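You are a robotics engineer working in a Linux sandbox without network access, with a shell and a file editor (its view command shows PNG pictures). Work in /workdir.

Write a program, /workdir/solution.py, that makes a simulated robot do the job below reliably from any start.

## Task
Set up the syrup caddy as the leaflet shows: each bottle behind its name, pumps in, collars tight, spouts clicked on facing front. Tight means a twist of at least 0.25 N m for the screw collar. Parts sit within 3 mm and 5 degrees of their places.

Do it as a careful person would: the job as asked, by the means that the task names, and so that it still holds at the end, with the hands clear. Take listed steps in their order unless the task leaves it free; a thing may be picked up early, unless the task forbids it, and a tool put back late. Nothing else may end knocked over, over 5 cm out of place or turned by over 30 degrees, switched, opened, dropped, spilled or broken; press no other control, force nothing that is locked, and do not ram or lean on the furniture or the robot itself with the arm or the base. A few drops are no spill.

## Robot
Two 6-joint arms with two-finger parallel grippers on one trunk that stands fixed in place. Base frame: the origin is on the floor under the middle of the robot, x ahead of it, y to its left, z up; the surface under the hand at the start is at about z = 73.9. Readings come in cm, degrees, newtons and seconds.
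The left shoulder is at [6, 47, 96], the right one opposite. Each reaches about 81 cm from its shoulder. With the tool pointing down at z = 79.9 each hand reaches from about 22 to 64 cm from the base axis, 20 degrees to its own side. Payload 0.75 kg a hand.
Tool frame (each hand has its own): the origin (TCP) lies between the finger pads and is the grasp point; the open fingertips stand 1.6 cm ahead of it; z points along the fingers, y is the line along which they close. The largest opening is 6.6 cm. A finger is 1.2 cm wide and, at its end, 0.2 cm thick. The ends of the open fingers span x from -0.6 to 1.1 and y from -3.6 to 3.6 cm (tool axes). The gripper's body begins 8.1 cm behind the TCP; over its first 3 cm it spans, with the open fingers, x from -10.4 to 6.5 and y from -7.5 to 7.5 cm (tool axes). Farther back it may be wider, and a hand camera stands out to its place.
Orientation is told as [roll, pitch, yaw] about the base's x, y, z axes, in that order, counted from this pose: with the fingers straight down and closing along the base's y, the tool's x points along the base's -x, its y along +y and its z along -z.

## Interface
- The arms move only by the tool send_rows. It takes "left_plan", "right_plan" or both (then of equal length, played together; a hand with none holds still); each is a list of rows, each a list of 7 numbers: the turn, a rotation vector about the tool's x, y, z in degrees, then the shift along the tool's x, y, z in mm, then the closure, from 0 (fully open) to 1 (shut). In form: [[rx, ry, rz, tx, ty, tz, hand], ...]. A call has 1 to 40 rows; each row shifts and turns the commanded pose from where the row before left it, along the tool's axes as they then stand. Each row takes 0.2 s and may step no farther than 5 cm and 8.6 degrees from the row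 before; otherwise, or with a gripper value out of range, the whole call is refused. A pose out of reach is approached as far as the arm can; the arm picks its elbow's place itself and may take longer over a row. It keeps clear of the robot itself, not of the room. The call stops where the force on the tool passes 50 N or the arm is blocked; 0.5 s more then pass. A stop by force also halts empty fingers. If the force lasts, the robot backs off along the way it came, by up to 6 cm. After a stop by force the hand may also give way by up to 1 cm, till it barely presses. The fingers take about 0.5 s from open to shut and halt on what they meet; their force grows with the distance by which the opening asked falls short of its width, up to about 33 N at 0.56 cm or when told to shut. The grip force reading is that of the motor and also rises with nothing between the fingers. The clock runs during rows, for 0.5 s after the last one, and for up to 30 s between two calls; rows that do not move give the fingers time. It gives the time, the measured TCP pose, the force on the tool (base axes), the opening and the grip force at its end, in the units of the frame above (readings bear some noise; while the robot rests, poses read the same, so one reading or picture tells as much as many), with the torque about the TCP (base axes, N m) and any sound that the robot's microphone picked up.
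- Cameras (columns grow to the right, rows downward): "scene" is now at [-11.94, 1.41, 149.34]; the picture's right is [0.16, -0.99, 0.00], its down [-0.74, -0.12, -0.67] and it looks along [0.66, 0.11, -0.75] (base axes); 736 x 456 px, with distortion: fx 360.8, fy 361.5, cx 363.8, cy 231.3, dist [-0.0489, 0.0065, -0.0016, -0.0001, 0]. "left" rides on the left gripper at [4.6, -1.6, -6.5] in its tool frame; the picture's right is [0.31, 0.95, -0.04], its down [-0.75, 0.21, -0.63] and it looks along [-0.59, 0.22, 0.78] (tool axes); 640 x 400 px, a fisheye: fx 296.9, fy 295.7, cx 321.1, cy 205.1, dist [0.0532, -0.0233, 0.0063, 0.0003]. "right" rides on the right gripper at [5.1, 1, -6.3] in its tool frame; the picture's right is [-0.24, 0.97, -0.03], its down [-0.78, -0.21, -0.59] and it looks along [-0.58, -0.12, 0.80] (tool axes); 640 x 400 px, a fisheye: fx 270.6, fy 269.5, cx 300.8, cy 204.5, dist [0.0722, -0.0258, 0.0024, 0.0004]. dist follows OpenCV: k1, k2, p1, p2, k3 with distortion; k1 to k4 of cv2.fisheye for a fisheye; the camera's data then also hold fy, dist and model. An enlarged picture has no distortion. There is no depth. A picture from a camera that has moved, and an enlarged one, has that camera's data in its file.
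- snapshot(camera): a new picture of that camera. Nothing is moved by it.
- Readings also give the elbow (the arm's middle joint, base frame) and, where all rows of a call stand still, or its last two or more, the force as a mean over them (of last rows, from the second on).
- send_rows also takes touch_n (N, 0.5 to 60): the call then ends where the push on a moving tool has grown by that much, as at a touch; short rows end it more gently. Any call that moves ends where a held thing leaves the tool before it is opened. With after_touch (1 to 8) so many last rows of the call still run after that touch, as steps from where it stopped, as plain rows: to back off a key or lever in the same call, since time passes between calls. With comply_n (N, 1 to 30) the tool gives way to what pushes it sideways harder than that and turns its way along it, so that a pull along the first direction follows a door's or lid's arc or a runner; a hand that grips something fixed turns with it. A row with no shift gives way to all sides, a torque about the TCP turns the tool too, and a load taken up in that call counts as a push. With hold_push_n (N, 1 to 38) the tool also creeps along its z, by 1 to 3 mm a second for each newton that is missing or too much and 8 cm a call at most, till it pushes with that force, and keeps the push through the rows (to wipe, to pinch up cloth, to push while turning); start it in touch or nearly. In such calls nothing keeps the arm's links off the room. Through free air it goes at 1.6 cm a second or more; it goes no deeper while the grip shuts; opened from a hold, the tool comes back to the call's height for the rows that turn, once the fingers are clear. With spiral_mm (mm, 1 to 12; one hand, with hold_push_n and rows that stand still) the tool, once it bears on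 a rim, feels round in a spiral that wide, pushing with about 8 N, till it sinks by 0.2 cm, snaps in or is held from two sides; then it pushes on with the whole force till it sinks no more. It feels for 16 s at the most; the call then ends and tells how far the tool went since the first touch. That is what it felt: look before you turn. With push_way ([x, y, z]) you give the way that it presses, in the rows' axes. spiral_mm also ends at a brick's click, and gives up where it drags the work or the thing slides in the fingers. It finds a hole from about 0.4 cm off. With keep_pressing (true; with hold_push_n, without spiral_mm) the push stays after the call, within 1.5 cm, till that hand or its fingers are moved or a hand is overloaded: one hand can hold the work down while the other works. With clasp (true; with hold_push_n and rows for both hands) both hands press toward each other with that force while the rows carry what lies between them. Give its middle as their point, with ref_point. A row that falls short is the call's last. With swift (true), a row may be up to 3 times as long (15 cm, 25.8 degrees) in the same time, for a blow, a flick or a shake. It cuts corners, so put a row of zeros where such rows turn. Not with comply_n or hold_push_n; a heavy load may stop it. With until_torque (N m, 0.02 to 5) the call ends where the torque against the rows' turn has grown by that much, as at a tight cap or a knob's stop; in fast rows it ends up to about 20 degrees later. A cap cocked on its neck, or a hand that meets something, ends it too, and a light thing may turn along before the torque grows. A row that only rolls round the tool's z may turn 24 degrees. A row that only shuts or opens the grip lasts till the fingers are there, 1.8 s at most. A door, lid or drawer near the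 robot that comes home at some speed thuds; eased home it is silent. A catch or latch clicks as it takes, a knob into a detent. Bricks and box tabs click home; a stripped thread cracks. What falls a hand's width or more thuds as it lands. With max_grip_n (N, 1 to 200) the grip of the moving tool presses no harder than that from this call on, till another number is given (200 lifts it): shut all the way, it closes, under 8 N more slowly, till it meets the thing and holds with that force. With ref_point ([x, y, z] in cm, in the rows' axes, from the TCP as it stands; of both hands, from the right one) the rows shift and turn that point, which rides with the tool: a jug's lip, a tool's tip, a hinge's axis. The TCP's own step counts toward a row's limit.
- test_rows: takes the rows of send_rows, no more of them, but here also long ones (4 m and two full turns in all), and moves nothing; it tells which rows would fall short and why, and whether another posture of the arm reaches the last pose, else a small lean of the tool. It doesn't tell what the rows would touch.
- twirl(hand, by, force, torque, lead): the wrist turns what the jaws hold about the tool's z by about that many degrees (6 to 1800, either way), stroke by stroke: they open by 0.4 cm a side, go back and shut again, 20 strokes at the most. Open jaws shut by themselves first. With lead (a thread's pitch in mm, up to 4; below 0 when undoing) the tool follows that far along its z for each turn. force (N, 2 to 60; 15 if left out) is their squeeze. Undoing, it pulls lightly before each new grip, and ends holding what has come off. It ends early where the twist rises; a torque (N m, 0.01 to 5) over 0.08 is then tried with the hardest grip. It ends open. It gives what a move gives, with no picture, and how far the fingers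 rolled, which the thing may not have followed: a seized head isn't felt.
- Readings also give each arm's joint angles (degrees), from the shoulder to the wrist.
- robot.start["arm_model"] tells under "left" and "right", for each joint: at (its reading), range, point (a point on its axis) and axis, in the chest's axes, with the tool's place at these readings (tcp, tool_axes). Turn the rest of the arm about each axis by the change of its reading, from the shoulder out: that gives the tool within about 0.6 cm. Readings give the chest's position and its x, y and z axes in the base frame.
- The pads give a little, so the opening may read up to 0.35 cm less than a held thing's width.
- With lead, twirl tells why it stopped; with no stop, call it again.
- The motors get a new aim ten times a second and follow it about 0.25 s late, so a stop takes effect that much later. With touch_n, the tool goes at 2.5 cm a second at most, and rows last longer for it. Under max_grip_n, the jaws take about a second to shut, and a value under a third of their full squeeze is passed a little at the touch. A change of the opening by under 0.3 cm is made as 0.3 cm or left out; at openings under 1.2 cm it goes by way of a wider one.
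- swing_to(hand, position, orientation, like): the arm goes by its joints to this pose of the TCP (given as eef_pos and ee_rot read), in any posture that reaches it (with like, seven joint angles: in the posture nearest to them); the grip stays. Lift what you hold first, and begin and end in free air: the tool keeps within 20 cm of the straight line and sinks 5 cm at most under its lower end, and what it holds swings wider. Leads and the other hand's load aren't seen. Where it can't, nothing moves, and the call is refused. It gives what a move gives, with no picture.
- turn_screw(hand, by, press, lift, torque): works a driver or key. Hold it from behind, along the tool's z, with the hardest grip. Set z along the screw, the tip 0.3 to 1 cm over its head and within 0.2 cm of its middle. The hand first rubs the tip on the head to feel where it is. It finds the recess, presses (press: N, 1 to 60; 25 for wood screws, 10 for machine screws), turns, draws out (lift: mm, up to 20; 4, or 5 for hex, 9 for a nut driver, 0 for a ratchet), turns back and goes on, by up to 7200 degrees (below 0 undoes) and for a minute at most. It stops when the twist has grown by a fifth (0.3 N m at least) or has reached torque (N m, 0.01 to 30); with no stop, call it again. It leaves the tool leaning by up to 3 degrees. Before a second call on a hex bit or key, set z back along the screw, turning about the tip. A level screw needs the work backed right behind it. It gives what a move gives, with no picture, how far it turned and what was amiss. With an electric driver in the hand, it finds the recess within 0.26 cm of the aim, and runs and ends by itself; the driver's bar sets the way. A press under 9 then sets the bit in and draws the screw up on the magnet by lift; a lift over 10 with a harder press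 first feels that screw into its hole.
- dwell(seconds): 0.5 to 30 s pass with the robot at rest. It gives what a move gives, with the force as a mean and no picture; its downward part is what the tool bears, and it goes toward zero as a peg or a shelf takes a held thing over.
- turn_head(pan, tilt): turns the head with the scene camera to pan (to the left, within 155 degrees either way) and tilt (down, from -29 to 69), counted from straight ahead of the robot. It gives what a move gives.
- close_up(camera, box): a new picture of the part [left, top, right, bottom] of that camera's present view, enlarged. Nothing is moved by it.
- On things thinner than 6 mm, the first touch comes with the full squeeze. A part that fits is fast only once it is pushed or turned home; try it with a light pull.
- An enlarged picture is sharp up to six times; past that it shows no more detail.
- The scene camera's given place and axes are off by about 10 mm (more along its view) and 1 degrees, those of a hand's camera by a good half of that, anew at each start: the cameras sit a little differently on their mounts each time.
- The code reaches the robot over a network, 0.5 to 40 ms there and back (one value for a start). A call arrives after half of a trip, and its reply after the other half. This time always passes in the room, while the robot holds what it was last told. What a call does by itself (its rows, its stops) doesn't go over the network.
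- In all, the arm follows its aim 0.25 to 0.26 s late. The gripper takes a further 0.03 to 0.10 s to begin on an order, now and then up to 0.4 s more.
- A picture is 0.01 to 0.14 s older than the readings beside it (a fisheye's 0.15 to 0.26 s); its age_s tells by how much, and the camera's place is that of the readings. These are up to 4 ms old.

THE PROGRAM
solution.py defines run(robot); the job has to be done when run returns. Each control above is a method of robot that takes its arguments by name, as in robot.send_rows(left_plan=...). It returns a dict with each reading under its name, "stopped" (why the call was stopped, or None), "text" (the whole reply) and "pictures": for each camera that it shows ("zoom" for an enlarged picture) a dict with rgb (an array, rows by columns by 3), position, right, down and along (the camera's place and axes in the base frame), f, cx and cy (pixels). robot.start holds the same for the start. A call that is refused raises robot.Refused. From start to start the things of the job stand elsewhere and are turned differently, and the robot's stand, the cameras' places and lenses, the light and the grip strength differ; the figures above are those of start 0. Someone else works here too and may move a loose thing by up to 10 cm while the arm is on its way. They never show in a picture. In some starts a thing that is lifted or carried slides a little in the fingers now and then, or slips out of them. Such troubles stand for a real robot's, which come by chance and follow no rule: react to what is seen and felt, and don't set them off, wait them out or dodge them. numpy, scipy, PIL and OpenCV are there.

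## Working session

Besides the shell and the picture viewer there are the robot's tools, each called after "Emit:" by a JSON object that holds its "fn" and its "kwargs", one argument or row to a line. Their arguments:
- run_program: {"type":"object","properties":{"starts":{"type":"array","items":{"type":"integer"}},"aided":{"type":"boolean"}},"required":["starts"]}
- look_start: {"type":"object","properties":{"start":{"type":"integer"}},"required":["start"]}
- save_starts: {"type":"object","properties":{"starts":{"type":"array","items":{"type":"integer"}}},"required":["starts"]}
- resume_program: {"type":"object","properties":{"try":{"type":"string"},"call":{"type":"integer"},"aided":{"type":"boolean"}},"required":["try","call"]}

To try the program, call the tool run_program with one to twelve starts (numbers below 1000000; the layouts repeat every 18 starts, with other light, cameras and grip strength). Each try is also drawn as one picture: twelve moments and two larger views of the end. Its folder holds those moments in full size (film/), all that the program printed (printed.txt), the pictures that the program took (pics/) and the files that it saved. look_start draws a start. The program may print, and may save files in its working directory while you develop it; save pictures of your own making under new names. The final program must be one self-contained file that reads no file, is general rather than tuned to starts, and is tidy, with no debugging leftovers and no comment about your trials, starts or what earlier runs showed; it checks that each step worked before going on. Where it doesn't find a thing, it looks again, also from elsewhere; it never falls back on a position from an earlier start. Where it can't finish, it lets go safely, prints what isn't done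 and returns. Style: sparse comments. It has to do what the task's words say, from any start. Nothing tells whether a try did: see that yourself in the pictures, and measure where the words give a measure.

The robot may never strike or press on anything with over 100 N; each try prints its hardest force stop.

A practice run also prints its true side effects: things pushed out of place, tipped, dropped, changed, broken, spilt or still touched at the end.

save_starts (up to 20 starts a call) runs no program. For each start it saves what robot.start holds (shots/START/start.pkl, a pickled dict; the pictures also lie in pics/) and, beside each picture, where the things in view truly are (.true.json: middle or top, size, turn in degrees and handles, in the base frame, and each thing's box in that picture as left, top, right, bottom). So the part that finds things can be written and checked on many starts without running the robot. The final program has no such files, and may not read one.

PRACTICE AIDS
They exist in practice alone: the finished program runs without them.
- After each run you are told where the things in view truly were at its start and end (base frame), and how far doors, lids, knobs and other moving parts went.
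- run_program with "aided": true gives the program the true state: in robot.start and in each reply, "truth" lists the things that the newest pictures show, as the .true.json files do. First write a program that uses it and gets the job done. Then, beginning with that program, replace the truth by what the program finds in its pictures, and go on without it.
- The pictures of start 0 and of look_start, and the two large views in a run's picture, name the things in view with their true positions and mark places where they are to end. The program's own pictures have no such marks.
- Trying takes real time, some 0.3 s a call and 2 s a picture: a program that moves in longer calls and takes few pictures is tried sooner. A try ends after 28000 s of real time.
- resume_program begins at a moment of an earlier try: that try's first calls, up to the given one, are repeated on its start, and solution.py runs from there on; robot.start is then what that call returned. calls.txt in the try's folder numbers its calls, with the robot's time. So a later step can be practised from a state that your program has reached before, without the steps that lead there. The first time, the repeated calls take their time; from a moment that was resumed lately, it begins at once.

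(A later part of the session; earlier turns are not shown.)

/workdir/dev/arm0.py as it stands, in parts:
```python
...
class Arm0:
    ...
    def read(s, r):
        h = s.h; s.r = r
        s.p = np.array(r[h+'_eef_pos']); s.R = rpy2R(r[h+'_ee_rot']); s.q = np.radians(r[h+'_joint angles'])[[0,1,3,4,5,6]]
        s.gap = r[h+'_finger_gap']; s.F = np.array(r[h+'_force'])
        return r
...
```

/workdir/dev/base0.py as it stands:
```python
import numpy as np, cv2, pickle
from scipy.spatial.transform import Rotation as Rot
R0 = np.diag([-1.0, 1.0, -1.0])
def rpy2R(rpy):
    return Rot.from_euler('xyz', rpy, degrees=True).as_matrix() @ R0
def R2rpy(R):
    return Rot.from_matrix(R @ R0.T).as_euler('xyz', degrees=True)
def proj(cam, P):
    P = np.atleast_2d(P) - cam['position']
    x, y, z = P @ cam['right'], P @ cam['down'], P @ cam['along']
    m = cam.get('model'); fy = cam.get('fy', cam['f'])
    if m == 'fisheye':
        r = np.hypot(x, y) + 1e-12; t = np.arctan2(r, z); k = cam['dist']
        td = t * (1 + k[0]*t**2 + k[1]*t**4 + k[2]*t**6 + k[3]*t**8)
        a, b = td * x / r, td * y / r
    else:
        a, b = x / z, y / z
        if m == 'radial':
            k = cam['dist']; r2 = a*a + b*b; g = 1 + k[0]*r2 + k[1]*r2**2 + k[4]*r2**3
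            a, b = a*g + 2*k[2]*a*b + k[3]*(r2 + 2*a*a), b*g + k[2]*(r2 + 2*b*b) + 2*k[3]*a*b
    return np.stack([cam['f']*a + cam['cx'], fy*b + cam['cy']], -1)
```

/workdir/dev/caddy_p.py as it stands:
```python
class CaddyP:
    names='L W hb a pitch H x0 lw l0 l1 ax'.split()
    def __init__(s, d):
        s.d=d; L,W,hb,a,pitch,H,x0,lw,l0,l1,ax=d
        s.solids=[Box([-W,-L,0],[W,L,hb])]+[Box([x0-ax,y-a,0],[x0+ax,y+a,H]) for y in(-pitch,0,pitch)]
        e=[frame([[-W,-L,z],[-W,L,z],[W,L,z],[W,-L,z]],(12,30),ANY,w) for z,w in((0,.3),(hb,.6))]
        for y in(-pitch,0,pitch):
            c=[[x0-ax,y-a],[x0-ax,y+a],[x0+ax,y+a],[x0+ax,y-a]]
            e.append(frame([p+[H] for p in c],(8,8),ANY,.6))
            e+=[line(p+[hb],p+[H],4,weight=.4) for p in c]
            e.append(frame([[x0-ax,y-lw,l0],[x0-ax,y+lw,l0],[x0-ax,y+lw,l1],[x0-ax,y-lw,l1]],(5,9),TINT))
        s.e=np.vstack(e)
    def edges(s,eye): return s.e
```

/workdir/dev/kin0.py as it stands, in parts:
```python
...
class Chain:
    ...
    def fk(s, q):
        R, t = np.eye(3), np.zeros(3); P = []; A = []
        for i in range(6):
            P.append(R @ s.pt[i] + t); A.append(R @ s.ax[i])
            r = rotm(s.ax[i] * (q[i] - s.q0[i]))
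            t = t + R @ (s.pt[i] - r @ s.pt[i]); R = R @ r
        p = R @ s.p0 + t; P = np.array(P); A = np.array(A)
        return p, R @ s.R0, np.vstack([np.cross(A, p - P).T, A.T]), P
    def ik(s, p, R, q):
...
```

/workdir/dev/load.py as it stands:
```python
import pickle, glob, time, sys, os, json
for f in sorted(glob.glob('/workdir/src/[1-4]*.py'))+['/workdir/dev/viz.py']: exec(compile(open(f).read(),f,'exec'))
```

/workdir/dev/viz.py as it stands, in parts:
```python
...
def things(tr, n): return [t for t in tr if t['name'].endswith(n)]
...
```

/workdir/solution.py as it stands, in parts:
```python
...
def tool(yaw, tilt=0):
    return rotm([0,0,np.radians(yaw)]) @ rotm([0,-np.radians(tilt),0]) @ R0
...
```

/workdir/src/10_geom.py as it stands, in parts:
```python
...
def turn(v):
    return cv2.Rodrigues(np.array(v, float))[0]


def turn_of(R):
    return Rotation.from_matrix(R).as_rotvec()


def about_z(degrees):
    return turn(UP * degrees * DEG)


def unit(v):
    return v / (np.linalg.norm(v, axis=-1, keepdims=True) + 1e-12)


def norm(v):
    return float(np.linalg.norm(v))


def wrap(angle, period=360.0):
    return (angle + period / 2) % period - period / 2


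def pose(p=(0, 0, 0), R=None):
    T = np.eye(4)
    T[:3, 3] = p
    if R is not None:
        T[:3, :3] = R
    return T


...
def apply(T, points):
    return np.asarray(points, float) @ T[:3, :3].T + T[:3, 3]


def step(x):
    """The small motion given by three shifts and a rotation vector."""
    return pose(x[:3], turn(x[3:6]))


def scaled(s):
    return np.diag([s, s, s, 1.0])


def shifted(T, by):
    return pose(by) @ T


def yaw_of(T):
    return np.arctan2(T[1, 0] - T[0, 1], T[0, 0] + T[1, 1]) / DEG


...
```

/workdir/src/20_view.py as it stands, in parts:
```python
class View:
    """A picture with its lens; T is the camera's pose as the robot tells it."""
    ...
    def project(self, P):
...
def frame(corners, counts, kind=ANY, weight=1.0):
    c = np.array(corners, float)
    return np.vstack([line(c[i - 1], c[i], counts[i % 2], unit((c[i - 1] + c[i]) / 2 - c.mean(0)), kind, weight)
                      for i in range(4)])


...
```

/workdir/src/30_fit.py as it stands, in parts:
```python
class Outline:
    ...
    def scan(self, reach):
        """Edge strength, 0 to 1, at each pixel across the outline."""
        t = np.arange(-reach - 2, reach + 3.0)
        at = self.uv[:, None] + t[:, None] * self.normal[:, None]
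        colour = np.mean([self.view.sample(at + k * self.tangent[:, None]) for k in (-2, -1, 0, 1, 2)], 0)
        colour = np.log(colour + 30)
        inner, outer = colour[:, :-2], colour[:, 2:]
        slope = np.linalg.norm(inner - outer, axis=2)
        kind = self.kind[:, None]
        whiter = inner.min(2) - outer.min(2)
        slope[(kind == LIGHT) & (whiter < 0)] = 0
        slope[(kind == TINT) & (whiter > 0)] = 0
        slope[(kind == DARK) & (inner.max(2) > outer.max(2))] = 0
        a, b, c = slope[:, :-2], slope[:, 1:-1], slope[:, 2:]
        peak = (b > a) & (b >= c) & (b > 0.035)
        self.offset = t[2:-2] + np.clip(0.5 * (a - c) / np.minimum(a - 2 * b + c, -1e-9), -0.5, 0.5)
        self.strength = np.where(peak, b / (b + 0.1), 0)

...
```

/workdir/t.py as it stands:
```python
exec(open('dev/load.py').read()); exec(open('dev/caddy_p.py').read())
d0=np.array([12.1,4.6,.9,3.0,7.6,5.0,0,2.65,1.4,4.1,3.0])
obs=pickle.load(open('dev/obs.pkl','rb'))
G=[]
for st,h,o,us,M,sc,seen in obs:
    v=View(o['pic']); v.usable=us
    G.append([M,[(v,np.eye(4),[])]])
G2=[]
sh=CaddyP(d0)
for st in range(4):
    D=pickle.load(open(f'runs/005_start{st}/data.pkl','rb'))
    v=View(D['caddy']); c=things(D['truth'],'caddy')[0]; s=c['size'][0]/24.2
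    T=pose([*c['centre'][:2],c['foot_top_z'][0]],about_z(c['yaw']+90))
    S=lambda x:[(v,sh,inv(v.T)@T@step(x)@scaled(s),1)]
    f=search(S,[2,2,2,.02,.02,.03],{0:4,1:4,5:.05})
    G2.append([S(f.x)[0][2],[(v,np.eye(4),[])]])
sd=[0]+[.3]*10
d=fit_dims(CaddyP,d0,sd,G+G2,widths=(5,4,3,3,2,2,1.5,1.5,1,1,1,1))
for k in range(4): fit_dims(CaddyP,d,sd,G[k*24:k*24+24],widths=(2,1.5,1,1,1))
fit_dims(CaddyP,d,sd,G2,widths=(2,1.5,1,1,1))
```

```bash
cd /workdir; python3 - <<'E'
s=open('src/30_fit.py').read()
s=s.replace("""        colour = np.log(colour + 30)
        inner, outer = colour[:, :-2], colour[:, 2:]
        slope = np.linalg.norm(inner - outer, axis=2)
""","""        inner, outer = colour[:, :-2], colour[:, 2:]
        slope = np.linalg.norm(inner - outer, axis=2)
        contrast = np.linalg.norm(np.log((inner + 30) / (outer + 30)), axis=2)[:, 1:-1]
""")
s=s.replace("(b > 0.035)","(contrast > 0.035)").replace("np.where(peak, b / (b + 0.1), 0)","np.where(peak, contrast / (contrast + 0.1), 0)")
open('src/30_fit.py','w').write(s)
E
cat >> t.py <<'E'
pickle.dump([(o[0],o[1],o[2],g[0]@step(g[2]),o[3]) for o,g in zip(obs,G)],open('dev/obs2.pkl','wb'))
E
python3 t.py
cat > t2.py <<'E'
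exec(open('dev/load.py').read()); exec(open('dev/caddy_p.py').read());exec(open('dev/base0.py').read()); exec(open('dev/kin0.py').read())
from scipy.optimize import least_squares
obs=pickle.load(open('dev/obs2.pkl','rb'))
for st in (0,2):
  D=pickle.load(open(f'runs/006_start{st}/data.pkl','rb'))
  c=things([o for o in D['out'] if o['name']=='caddy'][0]['truth'],'caddy')[0]; s=c['size'][0]/24.2
  T=pose([*c['centre'][:2],c['foot_top_z'][0]],about_z(c['yaw']+90))
  for h in('right','left'):
    ch=Chain(D['start']['arm_model'][h],np.array(D['start']['chest position']))
    O=[]
    for o in obs:
        if o[0]!=st or o[1]!=h: continue
        r=o[2]['r']; Tt=pose(r[h+'_eef_pos'],rpy2R(r[h+'_ee_rot'])); Tc=View(o[2]['pic']).T
        q=np.radians(r[h+'_joint angles'])[[0,1,3,4,5,6]]; q,_=ch.ik(Tt[:3,3],Tt[:3,:3],q)
        qc,_=ch.ik(o[2]['pc'],o[2]['Rc'],q)
        p,R,J,P=ch.fk(q)
        masses=[(1,.8,(P[1]+2*P[2])/3),(2,.7,(P[2]+P[4])/2),(4,.75,P[4]*.5+p*.5),(5,.1,p-R[:,2]*10-R[:,0]*8)]
        tau=np.array([sum(m*np.cross(x-P[j],[0,0,-.0981])@J[3:,j] for k,m,x in masses if k>=j) for j in range(6)])
        O.append((q,inv(Tt)@Tc,o[3]@inv(scaled(s)),tau,qc-q))
    print(st,h,'mount sd',np.std([o[1][:3,3] for o in O],0))
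    def res(x,mode):
        out=[]
        for q,X,M,tau,e in O:
            p,R,_,_=ch.fk(q+x[:6]+(x[12:18]*tau if mode>0 else 0)+(x[18:24]*np.tanh(tau/.05) if mode>1 else 0))
            W=pose(p,R)@X@step(x[6:12])
            E=inv(T@pose([0,0,0],about_z(x[24])))@W@M
            out.append(np.r_[E[:3,3]/.1,turn_of(E[:3,:3])/DEG/.4])
        return np.r_[np.concatenate(out),x/np.r_[[.03]*6,[.3]*3,[.01]*3,[.03]*6,[.02]*6,.3]]
    for mode in range(3):
        f=least_squares(res,np.zeros(25),args=(mode,)); r=f.fun[:-25].reshape(-1,6)*[.1,.1,.1,.4,.4,.4]
        print(' ',mode,'rms',np.sqrt((r**2).mean(0)).round(2),'dq',(f.x[:6]/DEG).round(1),'m',f.x[6:9].round(2),(f.x[9:12]/DEG).round(1),'C',(f.x[12:18]/DEG).round(2),'B',(f.x[18:24]/DEG).round(2))
E
python3 t2.py
```

```text
L=12.100 W=4.605 hb=0.859 a=2.949 pitch=7.785 H=4.989 x0=-0.192 lw=2.690 l0=1.612 l1=4.195 ax=3.009 score 0.666
L=12.100 W=4.639 hb=0.583 a=2.958 pitch=7.797 H=4.754 x0=-0.187 lw=2.695 l0=1.334 l1=3.972 ax=3.023 score 0.69
L=12.100 W=4.581 hb=0.625 a=2.954 pitch=7.777 H=4.842 x0=-0.201 lw=2.679 l0=1.428 l1=4.023 ax=2.992 score 0.633
L=12.100 W=4.583 hb=0.964 a=2.930 pitch=7.780 H=5.052 x0=-0.187 lw=2.695 l0=1.698 l1=4.284 ax=2.988 score 0.686
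L=12.100 W=4.626 hb=0.913 a=2.916 pitch=7.792 H=5.023 x0=-0.221 lw=2.693 l0=1.688 l1=4.246 ax=3.029 score 0.686
L=12.100 W=4.593 hb=0.825 a=2.888 pitch=7.838 H=4.888 x0=-0.150 lw=2.707 l0=1.498 l1=4.078 ax=2.992 score 0.772
0 right mount sd [0.011 0.014 0.015]
  0 rms [0.07 0.07 0.22 0.25 0.71 0.2 ] dq [-0.3  0.   0.3  0.8 -0.4 -2.3] m [ 0.05 -0.89 -0.34] [ 0.  -0.4 -0.7] C [0. 0. 0. 0. 0. 0.] B [0. 0. 0. 0. 0. 0.]
  1 rms [0.06 0.08 0.22 0.24 0.65 0.17] dq [-0.4 -0.4  0.9  0.8 -0.5 -2.2] m [ 0.08 -0.93 -0.23] [ 0.  -0.5 -0.7] C [ 0.    0.03 -0.16  0.68  0.78  0.  ] B [0. 0. 0. 0. 0. 0.]
  2 rms [0.06 0.08 0.22 0.23 0.64 0.15] dq [-0.4 -0.2  0.6  0.8 -0.5 -2.3] m [ 0.1  -0.89 -0.23] [-0.1 -0.5 -0.7] C [-0.    0.02 -0.12  0.32  0.52  0.02] B [-0.   -0.1   0.26  0.19  0.1   0.14]
0 left mount sd [0.018 0.014 0.015]
  0 rms [0.05 0.07 0.18 0.21 0.57 0.15] dq [ 1.4  0.3 -0.3 -3.4 -0.6 -1.5] m [ 0.15 -0.26 -0.03] [ 1.  -0.1  0.2] C [0. 0. 0. 0. 0. 0.] B [0. 0. 0. 0. 0. 0.]
  1 rms [0.05 0.07 0.17 0.24 0.5  0.15] dq [ 1.4 -0.6 -0.1 -3.4 -0.7 -1.6] m [ 0.13 -0.32  0.13] [ 0.9 -0.1  0.2] C [-0.    0.06  0.05  0.89  0.39  0.05] B [0. 0. 0. 0. 0. 0.]
  2 rms [0.05 0.07 0.17 0.25 0.48 0.15] dq [ 1.4 -0.4 -0.  -3.4 -0.4 -1.6] m [ 0.08 -0.34  0.13] [ 0.9 -0.1  0.2] C [-0.    0.06  0.04  0.9   0.81  0.04] B [-0.   -0.2  -0.02  0.03 -0.41  0.37]
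2 right mount sd [0.016 0.019 0.017]
  0 rms [0.08 0.36 0.19 0.54 0.83 0.27] dq [ 1.3  0.1  0.3 -2.3 -1.1 -0.6] m [ 0.61 -0.06 -0.66] [-0.  -0.2 -0.5] C [-0.  0.  0.  0.  0.  0.] B [0. 0. 0. 0. 0. 0.]
  1 rms [0.13 0.34 0.15 0.49 0.75 0.27] dq [ 1.2 -1.6  3.1 -2.2 -1.1 -0.8] m [ 0.64 -0.18 -0.34] [ 0.3 -0.4 -0.6] C [-0.    0.18 -0.86 -0.04  1.58 -0.05] B [0. 0. 0. 0. 0. 0.]
  2 rms [0.13 0.33 0.15 0.48 0.75 0.29] dq [ 1.3 -1.2  2.1 -2.2 -1.2 -0.7] m [ 0.63 -0.21 -0.33] [ 0.3 -0.5 -0.6] C [-0.    0.18 -0.84  0.57  1.96 -0.05] B [ 0.   -0.52  0.94 -0.2  -0.12 -0.44]
2 left mount sd [0.015 0.013 0.013]
  0 rms [0.04 0.06 0.12 0.26 0.62 0.21] dq [-0.4 -0.3  0.6  0.8  0.1 -0.1] m [ 0.09 -0.59 -0.23] [-0.1  0.3  0.2] C [0. 0. 0. 0. 0. 0.] B [0. 0. 0. 0. 0. 0.]
  1 rms [0.05 0.06 0.12 0.27 0.57 0.22] dq [-0.4 -0.7  1.4  0.6  0.2 -0.1] m [ 0.11 -0.65 -0.08] [-0.1  0.2  0.1] C [ 0.    0.03 -0.23  1.    0.62  0.02] B [0. 0. 0. 0. 0. 0.]
  2 rms [0.05 0.06 0.11 0.27 0.56 0.22] dq [-0.4 -0.6  1.1  0.7  0.2 -0.1] m [ 0.12 -0.69 -0.08] [-0.   0.2  0.2] C [-0.    0.04 -0.28  1.49  0.68  0.02] B [ 0.   -0.27  0.49 -0.18 -0.    0.19]
```

```bash
cd /workdir; cat > t2.py <<'E'
exec(open('dev/load.py').read());exec(open('dev/base0.py').read()); exec(open('dev/kin0.py').read())
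for st in (0,2):
  D=pickle.load(open(f'runs/006_start{st}/data.pkl','rb'))
  for h in('right','left'):
    ch=Chain(D['start']['arm_model'][h],np.array(D['start']['chest position']))
    O=[]
    for o in D['out']:
        if o['name']!='pose' or o['hand']!=h: continue
        r=o['r']; Tt=pose(r[h+'_eef_pos'],rpy2R(r[h+'_ee_rot']))
        q=np.radians(r[h+'_joint angles'])[[0,1,3,4,5,6]]; q,_=ch.ik(Tt[:3,3],Tt[:3,:3],q)
        qc,_=ch.ik(o['pc'],o['Rc'],q)
        p,R,J,P=ch.fk(q)
        masses=[(1,.8,(P[1]+2*P[2])/3),(2,.7,(P[2]+P[4])/2),(4,.75,P[4]*.5+p*.5),(5,.1,p-R[:,2]*10-R[:,0]*8)]
        tau=np.array([sum(m*np.cross(x-P[j],[0,0,-.0981])@J[3:,j] for k,m,x in masses if k>=j) for j in range(6)])
        tf=J.T@np.r_[np.array(r.get(h+'_mean force',r[h+'_force']))/100,r[h+'_moment']]
        O.append((q/DEG,tau,(qc-q)/DEG,tf))
    q,tau,e,tf=map(np.array,zip(*O)); dq=np.diff(q,axis=0); tau,e,tf=tau[1:],e[1:],tf[1:]
    print(st,h)
    for j in range(6):
        m=np.abs(dq[:,j])>4; sg=np.sign(dq[m,j])
        A=np.c_[tau[m,j],sg,sg*np.abs(tau[m,j])]
        c=np.linalg.lstsq(A,e[m,j],rcond=1e-6)[0]
        B=np.c_[e[:,j],tau[:,j],np.ones(len(e))]; k=np.linalg.lstsq(B,tf[:,j],rcond=1e-6)[0]
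        print('  j',j,'tau',tau[:,j].min().round(2),tau[:,j].max().round(2),'e~[tau,sg,sg|tau|]',c,'sd',(e[m,j]-A@c).std().round(2),'e+',np.percentile(e[m,j][sg>0],[0,50,100]).round(2),'e-',np.percentile(e[m,j][sg<0],[0,50,100]).round(2),'tf~[e,tau,1]',k.round(2),(tf[:,j]-B@k).std().round(2))
E
python3 t2.py
```

```text
0 right
  j 0 tau 0.0 0.0 e~[tau,sg,sg|tau|] [0.    0.281 0.   ] sd 0.48 e+ [-0.24  0.09  0.84] e- [-1.86 -0.1   0.06] tf~[e,tau,1] [-0.02  0.   -0.01] 0.11
  j 1 tau 2.91 8.07 e~[tau,sg,sg|tau|] [-0.243 -0.573  0.191] sd 0.76 e+ [-2.46 -0.25 -0.02] e- [-3.24 -1.21 -0.31] tf~[e,tau,1] [ 0.03  0.07 -0.23] 0.2
  j 2 tau 2.72 3.55 e~[tau,sg,sg|tau|] [ 0.174  2.403 -0.701] sd 1.57 e+ [-0.98 -0.09  2.82] e- [-1.26 -1.06  3.65] tf~[e,tau,1] [-0.21  2.71 -8.59] 1.05
  j 3 tau -0.2 0.45 e~[tau,sg,sg|tau|] [ -5.439   4.449 -11.061] sd 8.41 e+ [-0.02  0.21 36.76] e- [-0.41 -0.01  0.38] tf~[e,tau,1] [0.  0.3 0. ] 0.07
  j 4 tau -0.22 0.47 e~[tau,sg,sg|tau|] [-30.968   1.217 -34.062] sd 1.49 e+ [-3.38 -1.22  0.42] e- [-3.06 -0.14  0.88] tf~[e,tau,1] [ 0.11 -2.19  0.31] 0.68
  j 5 tau -0.0 0.0 e~[tau,sg,sg|tau|] [-2080.424     6.327 -4563.164] sd 7.52 e+ [-2.15 -0.71  0.46] e- [-39.45  -1.03   0.04] tf~[e,tau,1] [0.   1.93 0.01] 0.03
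0 left
  j 0 tau 0.0 0.0 e~[tau,sg,sg|tau|] [ 0.    -0.004  0.   ] sd 0.1 e+ [-0.17  0.05  0.14] e- [-0.13  0.05  0.17] tf~[e,tau,1] [-0.31  0.    0.01] 0.21
  j 1 tau 6.13 9.55 e~[tau,sg,sg|tau|] [-0.128  1.917 -0.143] sd 0.39 e+ [-0.92 -0.51 -0.21] e- [-2.22 -1.94 -0.34] tf~[e,tau,1] [ 0.17 -0.12  1.64] 0.26
  j 2 tau 2.93 3.77 e~[tau,sg,sg|tau|] [-0.115  1.444 -0.342] sd 0.34 e+ [-0.9   0.    0.29] e- [-1.19 -0.64  0.14] tf~[e,tau,1] [-1.62  1.15 -4.26] 0.92
  j 3 tau -0.11 0.38 e~[tau,sg,sg|tau|] [-1.548  0.104 -0.223] sd 0.28 e+ [-0.45  0.05  0.29] e- [-1.18 -0.42  0.24] tf~[e,tau,1] [ 0.02  0.24 -0.03] 0.07
  j 4 tau 0.0 0.53 e~[tau,sg,sg|tau|] [-0.639 -0.173  1.519] sd 0.24 e+ [-0.62  0.01  0.38] e- [-1.22 -0.09  0.13] tf~[e,tau,1] [-0.39 -3.75  0.87] 0.9
  j 5 tau -0.0 0.0 e~[tau,sg,sg|tau|] [-149.746    0.27   -75.146] sd 0.44 e+ [0.16 0.45 1.41] e- [-1.4  -0.06  0.62] tf~[e,tau,1] [ 0.01 -0.14 -0.  ] 0.03
2 right
  j 0 tau 0.0 0.0 e~[tau,sg,sg|tau|] [0.   0.41 0.  ] sd 1.13 e+ [-0.98  0.    1.72] e- [-3.71 -0.17  1.32] tf~[e,tau,1] [-0.    0.    0.01] 0.11
  j 1 tau 2.23 7.59 e~[tau,sg,sg|tau|] [-0.399 -0.755  0.129] sd 1.58 e+ [-5.1  -2.53 -0.19] e- [-4.57 -1.2   0.55] tf~[e,tau,1] [-0.05  0.01 -0.09] 0.16
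  j 2 tau 2.7 3.5 e~[tau,sg,sg|tau|] [ 0.832 -1.196  0.279] sd 2.98 e+ [-0.29  0.01  6.43] e- [-0.95  5.17  7.59] tf~[e,tau,1] [ 0.05  2.89 -9.18] 0.74
  j 3 tau -0.17 0.33 e~[tau,sg,sg|tau|] [-199.861   19.475 -272.17 ] sd 21.72 e+ [-0.02  2.68 92.06] e- [-0.6  -0.02  0.22] tf~[e,tau,1] [-0.   -0.08 -0.  ] 0.04
  j 4 tau -0.12 0.5 e~[tau,sg,sg|tau|] [ 6.164 -0.69  10.43 ] sd 3.34 e+ [-6.62 -5.94  0.51] e- [-6.81 -0.41  1.19] tf~[e,tau,1] [-0.   -0.92  0.05] 0.56
  j 5 tau -0.01 0.0 e~[tau,sg,sg|tau|] [-3928.028    12.224 -5896.871] sd 18.99 e+ [-4.38 -1.85  0.08] e- [-98.19  -2.27   0.05] tf~[e,tau,1] [ 0.   -4.83  0.01] 0.02
2 left
  j 0 tau 0.0 0.0 e~[tau,sg,sg|tau|] [0.    0.007 0.   ] sd 0.13 e+ [-0.12 -0.    0.33] e- [-0.22  0.05  0.16] tf~[e,tau,1] [-0.22  0.    0.04] 0.23
  j 1 tau 5.1 9.63 e~[tau,sg,sg|tau|] [-0.149 -0.061  0.108] sd 0.14 e+ [-0.75 -0.39 -0.17] e- [-2.31 -2.   -1.26] tf~[e,tau,1] [ 0.43 -0.15  2.16] 0.32
  j 2 tau 2.87 3.76 e~[tau,sg,sg|tau|] [-0.116  0.631 -0.068] sd 0.31 e+ [-0.34  0.08  0.2 ] e- [-1.43 -0.72 -0.19] tf~[e,tau,1] [-2.23 -0.07 -0.55] 0.88
  j 3 tau -0.09 0.39 e~[tau,sg,sg|tau|] [-1.47   0.268 -0.939] sd 0.33 e+ [-0.21  0.01  0.27] e- [-1.51 -0.36  0.16] tf~[e,tau,1] [ 0.    0.22 -0.02] 0.05
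  j 4 tau -0.01 0.51 e~[tau,sg,sg|tau|] [-1.007  0.122 -0.484] sd 0.21 e+ [-0.29  0.02  0.37] e- [-0.58 -0.24  0.33] tf~[e,tau,1] [1.4  1.05 0.09] 1.12
  j 5 tau -0.0 0.0 e~[tau,sg,sg|tau|] [-455.779    0.359 -483.122] sd 0.38 e+ [-0.2   0.39  1.46] e- [-0.29  0.07  1.04] tf~[e,tau,1] [ 0.01 -2.6   0.  ] 0.02
```

```bash
cd /workdir; cat > t3.py <<'E'
exec(open('dev/load.py').read());exec(open('dev/base0.py').read()); exec(open('dev/kin0.py').read())
D=pickle.load(open(f'runs/006_start2/data.pkl','rb'))
h='right'
ch=Chain(D['start']['arm_model'][h],np.array(D['start']['chest position']))
base=None
for o in D['out']:
    if o['name']!='pose' or o['hand']!=h: continue
    r=o['r']; base=base or set(r)
    q=np.radians(r[h+'_joint angles'])[[0,1,3,4,5,6]];qc,_=ch.ik(o['pc'],o['Rc'],q)
    print((q/DEG).round(0),((qc-q)/DEG).round(1),(o['pc']-r[h+'_eef_pos']).round(1),r['stopped'],{k:r[k] for k in set(r)-base})
E
python3 t3.py | cut -c1-420
```

```text
[58. 32. 78.  0. 71. 27.] [-0.1 -0.3 -1.1 -0.2  0.4  0.3] [0.3 0.3 0.7] None {}
[54. 18. 97. -0. 67. 31.] [-0.3 -1.5 -0.2  0.1 -0.1 -0.1] [0.3 0.2 1.2] None {}
[ 64.   6. 125. -25.  41.  72.] [-0.  -1.2  0.  -0.2 -0.3  0.1] [0.1 0.3 0.8] None {}
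[53. 17. 99.  0. 65. 53.] [-0.  -0.1 -1.  -0.1  0.5  0.1] [0.2 0.3 0.6] None {}
[54. 26. 92.  0. 63. 47.] [ 0.1 -0.5 -0.5 -0.1 -0.6 -0.2] [0.3 0.5 0.6] None {}
[ 73.  14. 112. -28.  59. 104.] [-0.  -1.4 -0.1 -0.1  0.1  0.1] [0.1 0.2 1. ] None {}
[ 46.   9. 102.  -0.  70. -19.] [-0.2 -0.4 -0.8  0.2  0.1 -0.4] [0.3 0.3 0.6] None {}
[ 60. -11. 138. -19.  36.  43.] [-0.1 -0.9 -0.   0.2 -0.3 -0. ] [0.1 0.2 0.6] None {}
[ 46. -17. 156.  15.   6. -18.] [-0.3 -0.7 -0.   1.9 -0.2 -1.9] [0.2 0.1 0.4] None {}
[61. 28. 72. -0. 81. 62.] [-0.1 -0.5 -0.7  0.1  0.  -0.1] [0.1 0.3 0.7] None {}
[ 52.  -3. 126.  -7.  47.  29.] [-0.2 -1.  -0.1  0.  -0.2 -0.4] [0.2 0.1 0.7] None {}
[ 44. -10. 152.  24.   6. -27.] [ -3.7   0.6   4.1  92.2   1.1 -98.3] [ 0.1 -0.5 -0.4] None {'right hand out of reach, approached as far as the arm can': "row 5 (row 5: the arm can't take that pose from this posture; short by 1.1 cm and 6.0 degrees)"}
[ 44.  15. 100.   0.  69. -12.] [ 0.8 -4.   5.1 -0.3 -5.9 -3.3] [-0.7 -0.1  0.3] None {}
[ 31.  -4. 128.  14.  46. -43.] [ -1.9  -2.6   4.1   4.8  -5.  -10. ] [-0.1 -0.4 -0. ] None {}
[ 41.   6. 132.  54.  20. -74.] [ -1.   -0.8   3.8  18.8  -0.6 -23.8] [-0.7 -0.4 -0.1] None {}
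[ 47.  22.  94.   1.  69. -11.] [ 1.  -4.1  5.2 -0.6 -6.  -2.8] [-0.7  0.1  0.6] None {}
[ 43.  10. 116.   1.  52.  -2.] [-0.  -3.8  4.8  0.5 -6.6 -4.4] [-0.2 -0.1  0.5] None {}
[54. 29. 82.  1. 74. 35.] [ 1.7 -5.1  6.7 -0.8 -6.4 -1.7] [-1.3  0.   0.8] None {}
[54. 31. 74.  1. 80.  5.] [ 1.8 -5.9  7.6 -1.1 -6.7 -2.3] [-1.5 -0.1  1. ] None {}
[50. 30. 87.  1. 70. -7.] [ 1.3 -5.8  6.3 -1.  -6.8 -2.8] [-0.8  0.1  1.5] None {}
[ 42.  19. 102.   0.  65. -34.] [ 0.5 -4.6  4.9 -0.3 -6.3 -3.4] [-0.3  0.1  0.9] None {}
[ 44.  18. 102.   0.  67.  -8.] [ 0.8 -5.2  4.9 -0.4 -6.  -2.9] [-0.5  0.1  1.2] None {}
[49. 23. 92.  1. 70.  0.] [ 1.1 -4.5  5.4 -0.7 -6.1 -2.4] [-0.8  0.1  0.7] None {}
[52. 25. 90.  1. 70. 64.] [ 1.4 -4.6  6.  -1.  -6.5 -1.9] [-1.   0.1  0.7] None {}
```

```bash
cd /workdir; cat > src/40_arm.py <<'E'
class Trouble(Exception):
    """A step has not worked."""


class Chain:
    """The kinematics of one arm, from the model that the robot gives."""

    USED = [0, 1, 3, 4, 5, 6]

    def __init__(self, model, chest):
        self.at, self.limits = np.radians(model["at"])[self.USED], np.radians(model["range"])[self.USED]
        self.points = np.array(model["point"])[self.USED] + chest
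        self.axes = unit(np.array(model["axis"])[self.USED])
        u, _, vt = np.linalg.svd(np.array(model["tool_axes"]).T)
        self.home = pose(np.array(model["tcp"]) + chest, u @ vt)
        self.shoulder = self.points[1]

    def frames(self, q):
        T, points, axes = np.eye(4), [], []
        for point, axis, angle in zip(self.points, self.axes, q - self.at):
            points.append(T[:3, :3] @ point + T[:3, 3])
            axes.append(T[:3, :3] @ axis)
            R = turn(axis * angle)
            T = T @ pose(point - R @ point, R)
        return T @ self.home, np.array(points), np.array(axes)

    def forward(self, q):
        return self.frames(q)[0]

    def jacobian(self, q):
        T, points, axes = self.frames(q)
        return T, np.vstack([np.cross(axes, T[:3, 3] - points).T, axes.T])

    def weight_torques(self, q, load=0.0):
        """A rough reckoning of what the joints bear, in N m."""
        T, points, axes = self.frames(q)
        tip = T[:3, 3]
        masses = [(1, 0.8, (points[1] + 2 * points[2]) / 3), (2, 0.7, (points[2] + points[4]) / 2),
                  (4, 0.75, (points[4] + tip) / 2), (5, 0.1, apply(T, [-8, 0, -10])), (5, load, tip)]
        lever = sum(kg * (at - points) * (np.arange(6) <= last)[:, None] for last, kg, at in masses)
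        return 0.0981 * (lever[:, 0] * axes[:, 1] - lever[:, 1] * axes[:, 0])

    def inverse(self, goal, q):
        """The joint angles near q that give the pose, or None."""
        q, scale = np.array(q, float), np.array([1, 1, 1, 20, 20, 20])
        for _ in range(40):
            T, J = self.jacobian(q)
            miss = np.r_[goal[:3, 3] - T[:3, 3], turn_of(goal[:3, :3] @ T[:3, :3].T)] * scale
            if np.abs(miss).max() < 1e-3:
                return q
            J = J * scale[:, None]
            dq = np.linalg.solve(J.T @ J + 0.05 * np.eye(6), J.T @ miss)
            q += dq * min(1.0, 0.35 / np.abs(dq).max())
        return None

    def ease(self, q):
        """Degrees by which the posture keeps off the joints' ends, a straight elbow and a straight wrist."""
        ends = min((q - self.limits[:, 0]).min(), (self.limits[:, 1] - q).min())
        return min(ends - 6 * DEG, q[2] - 16 * DEG, q[4] - 12 * DEG) / DEG


class Arm:
    """Moves the true tool pose; cal holds joint offsets, the joints' flex and the camera's offset on its mount."""

    SAG = -np.array([0, 0.14, 0.115, 1.5, 0.9, 0]) * DEG
    FRICTION = np.array([0.18, 0.15, 0.5, 0.2, 0.2, 0.2]) * DEG
    LOAD_FRICTION = np.array([0, 0.09, 0, 0, 0, 0]) * DEG

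    def __init__(self, robot, hand):
        self.robot, self.hand = robot, hand
        start = robot.start
        self.chain = Chain(start["arm_model"][hand], np.array(start["chest position"]))
        self.cal = np.zeros(18)
        self.closure = self.load = 0.0
        self.lag = np.zeros((6, 3))
        self.way = np.zeros(6, int)
        self.heard = ""
        self.read(start)
        self.aim = self.q.copy()
        self.synced = False
        self.mount = inv(self.told) @ View(start["pictures"][hand]).T

    def read(self, reply):
        def get(name):
            return reply[self.hand + "_" + name]

        R = Rotation.from_euler("xyz", get("ee_rot"), degrees=True).as_matrix() @ DOWN_TOOL
        self.told = pose(get("eef_pos"), R)
        rough = np.radians(get("joint angles"))[Chain.USED]
        fine = self.chain.inverse(self.told, rough)
        self.q = rough if fine is None or np.abs(fine - rough).max() > DEG else fine
        self.gap, self.force, self.moment = get("finger_gap"), np.array(get("force")), np.array(get("moment"))
        self.reply = reply
        return reply

    def bend(self, q, cal=None):
        cal = self.cal if cal is None else cal
        return cal[:6] + cal[6:12] * self.chain.weight_torques(q, self.load)

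    def pose_at(self, q, cal=None):
        return self.chain.forward(q + self.bend(q, cal))

    @property
    def T(self):
        return self.pose_at(self.q)

    @property
    def camera(self):
        """The camera's pose in the tool frame."""
        return self.mount @ step(self.cal[12:])

    def solve(self, T, near=None):
        """The readings at which the tool truly has the pose T, or None."""
        if near is None:
            way = T[:3, 3] - 20 * T[:3, 2] - self.chain.shoulder
            heading = np.arctan2(way[1], way[0])
            near = np.array([heading * self.chain.axes[0, 2], 0.2, 1.6, 0, 1.1, 0])
            now, _, axes = self.chain.frames(near)
            near[5] = wrap(yaw_of(T[:3, :3] @ now[:3, :3].T)) * DEG * np.sign(axes[5, 2])
        q = self.chain.inverse(T, near)
        if q is None:
            return None
        q = q - self.bend(q - self.bend(q))
        return q if self.chain.ease(q) > 0 else None

    def swing(self, q):
        """Goes by the joints; afterwards the pose that the robot aims at is known."""
        T = self.chain.forward(q)
        angles = Rotation.from_matrix(T[:3, :3] @ DOWN_TOOL).as_euler("xyz", degrees=True)
        try:
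            self.read(self.robot.swing_to(hand=self.hand, position=T[:3, 3].tolist(), orientation=angles.tolist(),
                                          like=np.insert(q / DEG, 2, 0).tolist()))
        except self.robot.Refused:
            return False
        self.aim, self.way, self.synced = q, np.zeros(6, int), not self.reply["stopped"]
        return self.synced

    def lead(self, q, way):
        """How far the aim must lie off q to hold each joint (way 0) or to keep it moving (way 1 or -1)."""
        torque = self.chain.weight_torques(q, self.load)
        return self.SAG * torque + way * (self.FRICTION + self.LOAD_FRICTION * np.abs(torque)) + self.lag[range(6), way]

    def send(self, aims, rest=1, **options):
        rows, last = [], self.chain.forward(self.aim)
        for aim in aims:
            T = self.chain.forward(aim)
            move = inv(last) @ T
            spin = turn_of(move[:3, :3])
            n = int(max(norm(move[:3, 3]) / 4.8, norm(spin) / DEG / 8.4)) + 1
            rows += [[*spin / n / DEG, *turn(-spin * i / n) @ move[:3, 3] * 10 / n] for i in range(n)]
            last, self.aim = T, aim
        rows = [[*map(float, row), float(self.closure)] for row in rows + [[0] * 6] * rest]
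        for i in range(0, len(rows), 40):
            reply = self.read(self.robot.send_rows(**{self.hand + "_plan": rows[i:i + 40]}, **options))
            if reply["stopped"] or any("out of reach" in key for key in reply):
                self.lose_aim()
                return False
        return True

    def lose_aim(self):
        self.way, self.synced = np.zeros(6, int), False
        self.aim = self.q + self.lead(self.q, self.way)

    def follow(self, path, rest=1):
        aims, turned = [], self.q.copy()
        for q in path:
            moves = (np.abs(q - turned) > 0.04 * DEG) | ((q - turned) * self.way > 0)
            self.way = np.where(moves, np.sign(q - turned), self.way).astype(int)
            turned = np.where(moves, q, turned)
            aims.append(q + self.lead(q, self.way))
        return self.send(aims, rest)

    def plan(self, poses, speed):
        """Readings along straight lines through the poses, speed in cm a row, easing in and out."""
        poses = [self.T] + list(poses)
        spins = [turn_of(b[:3, :3] @ a[:3, :3].T) for a, b in zip(poses, poses[1:])]
        lengths = [max(norm(b[:3, 3] - a[:3, 3]), 0.5 * norm(w) / DEG, 1e-3) for a, b, w in zip(poses, poses[1:], spins)]
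        marks = np.r_[0, np.cumsum(lengths)]
        for n in itertools.count(1):
            k = np.arange(n)
            steps = np.minimum(speed, np.minimum(0.6 * (k + 1) ** 1.5, 0.12 * (n - k) ** 2))
            if steps.sum() >= marks[-1]:
                break
        path, q = [], self.q
        for at in np.cumsum(steps) * marks[-1] / steps.sum():
            i = min(np.searchsorted(marks, at) - 1, len(lengths) - 1)
            t, a, b = (at - marks[i]) / lengths[i], poses[i], poses[i + 1]
            q = self.solve(pose(a[:3, 3] + t * (b[:3, 3] - a[:3, 3]), turn(t * spins[i]) @ a[:3, :3]), q)
            if q is None:
                raise Trouble(f"the {self.hand} arm cannot reach {b[:3, 3].round()}")
            path.append(q)
        return path

    def move(self, *poses, speed=3.8, within=None):
        if not self.follow(self.plan(poses, speed)):
            raise Trouble(f"the {self.hand} arm was stopped: {self.reply['stopped'] or 'out of reach'}")
        if within:
            self.settle(poses[-1], within)

    def settle(self, goal, within, point=(0, 0, 0), tries=5):
        """Works a point of the tool onto its goal, joint by joint, against their friction. Only in free air."""
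        for _ in range(tries):
            T = self.T
            at = apply(T, point)
            miss = np.r_[apply(goal, point) - at, turn_of(goal[:3, :3] @ T[:3, :3].T)]
            scale = 1 / np.array([within, within, 2 * within, *[0.3 * DEG + 0.1 * within] * 3])
            if norm((miss * scale)[:3]) < 1 and norm((miss * scale)[3:]) < 1:
                return
            J = self.chain.jacobian(self.q)[1]
            J[:3] += np.cross(J[3:].T, at - T[:3, 3]).T
            J, miss = J * scale[:, None], miss * scale

            def use(joints):
                dq = np.zeros(6)
                dq[joints] = np.linalg.lstsq(J[:, joints], miss, rcond=None)[0]
                doubt = np.where(np.sign(dq) == self.way, 0.04, 0.1) * DEG * (dq != 0)
                return norm(J @ dq - miss) ** 2 + norm(J * doubt) ** 2, dq

            choices = [list(c) for n in range(1, 7) for c in itertools.combinations(range(6), n)]
            dq = min(map(use, choices), key=lambda c: c[0])[1]
            moving = dq != 0
            self.way = np.where(moving, np.sign(dq), self.way).astype(int)
            wanted = self.q + dq
            lead = self.lead(wanted, self.way)
            self.send([np.where(moving, wanted - dq * left + lead, self.aim) for left in (0.6, 0.2, 0)], rest=0)
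            self.lag[moving, self.way[moving]] += np.clip(0.8 * (wanted - self.q), -0.4 * DEG, 0.4 * DEG)[moving]

    def jaws(self, gap, **options):
        self.closure = float(np.clip(1 - gap / 6.6, 0, 1))
        self.send([], rest=1, **options)
E
cat > dev/exp1.py <<'E'
import pickle
def thing(r, n):
    return [t for t in r['truth'] if t['name'].endswith(n)]
def run(robot):
    np.set_printoptions(precision=2,suppress=True,linewidth=190)
    L, A = Arm(robot, 'left'), Arm(robot, 'right')
    log=[]
    for a in (L,A):
        def wrapped(aims, rest=1, a=a, f=a.send, **k):
            q0=a.q.copy(); r=f(aims,rest,**k); log.append((a.hand,q0,a.q.copy(),a.aim.copy(),a.way.copy(),len(aims),a.force,a.moment)); return r
        a.send=wrapped
    print(L.swing(L.solve(pose([28,55,105], tool(0)))), A.swing(A.solve(pose([26,-50,105], tool(0)))))
    robot.turn_head(pan=-3, tilt=50)
    r = robot.snapshot(camera='scene'); cam = View(r['pictures']['scene'])
    out = []
    def zoom(name, P, w):
        P=apply(inv(cam.T),P); u,v=cam.project(P); w=w*cam.f[0]/P[2]
        q = robot.close_up(camera='scene', box=[int(u-w), int(v-w*.62), int(u+w), int(v+w*.62)])
        out.append(dict(name=name, pic=q['pictures']['zoom'], truth=q['truth']))
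    def snap(a, name, box=None):
        q = robot.snapshot(camera=a.hand) if box is None else robot.close_up(camera=a.hand, box=box)
        out.append(dict(name=name, hand=a.hand, pic=q['pictures'][a.hand if box is None else 'zoom'], truth=q['truth'], q=a.q.copy(), gap=a.gap, way=a.way.copy()))
    def mean(n): return np.mean([t['centre'] for t in r['truth'] if any(t['name'].endswith(k) for k in n)],0)
    out.append(dict(name='scene',pic=r['pictures']['scene'],truth=r['truth']))
    zoom('caddy0', mean(['caddy']), 17)
    zoom('bottles', mean(['syrup bottle']), 18)
    zoom('pumps', mean(['syrup pump']), 16)
    zoom('tray', mean(['collar','spout']), 16)
    zoom('wideL', [48,16,78], 32)
    zoom('wideR', [48,-26,78], 32)
    c = thing(r, 'caddy')[0]; s = c['size'][0]/24.2; yaw = c['yaw']+90; z0 = c['foot_top_z'][0]
    C = pose([*c['centre'][:2], z0], about_z(yaw))
    G = pose(np.array([-1.0, -3.9, 5.0]) * s, tool(0,35))
    A.closure = 0.2
    A.move(pose([32,-25,100],tool(0,20)), shifted(C@G,[0,0,6])); A.move(C@G, speed=1.5); A.jaws(0)
    W = pose([33,-8,z0])
    A.move(C@pose([-6,0,0])@G, W@G, speed=1.2); A.follow([A.q]); A.jaws(5.3)
    A.move(shifted(A.T,[0,0,8])); A.closure = 0
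    A.swing(A.solve(pose([26,-45,100], tool(0))))
    r = robot.snapshot(camera='scene'); c = thing(r, 'caddy')[0]; C = np.array(c['centre'])
    zoom('caddy', C, 17)
    rng = np.random.default_rng(1)
    for a, sg in ((A, 1), (L, -1)):
        a.move(pose([C[0]-3, C[1], 94], tool(sg*40, 25)))
        n = 0
        while n < 16:
            R = tool(sg*rng.uniform(-70, 170), rng.choice([0, rng.uniform(0, 40)]))
            view = R @ np.array([-0.3, 0, 0.95])
            p = C + [0, rng.uniform(-8, 8), 0] - view * rng.uniform(9, 18)
            q = a.solve(pose(p,R))
            if p[2] < 85 or q is None or a.chain.ease(q)<15 or p[0] < 24 or p[0]>40: continue
            a.closure = [0,.33,.66,1][n%4]
            try: a.move(pose(p,R))
            except Trouble as e: print(e); continue
            e0=a.T[:3,3]-p; k=len(log)
            a.settle(pose(p,R),.05); e1=a.T[:3,3]-p; k1=len(log)-k
            snap(a, 'pose'); n += 1
            if n<=4: snap(a,'posez',[170,50,470,350])
            p=p+rng.normal(0,.2,3); k=len(log); a.settle(pose(p,R),.05)
            print(a.hand,e0,k1,e1,len(log)-k,a.T[:3,3]-p)
        print((a.lag/DEG).T)
        a.move(pose([30,-25*sg,100], tool(0)))
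        a.swing(a.solve(pose([26,-52*sg,105], tool(0))))
    pickle.dump(dict(out=out, log=log, start={k:v for k,v in robot.start.items()}), open('data.pkl', 'wb'))
    print(' '*1500)
E
cat src/[1-4]*.py dev/exp1.py > solution.py
```

```text
(no output)
```

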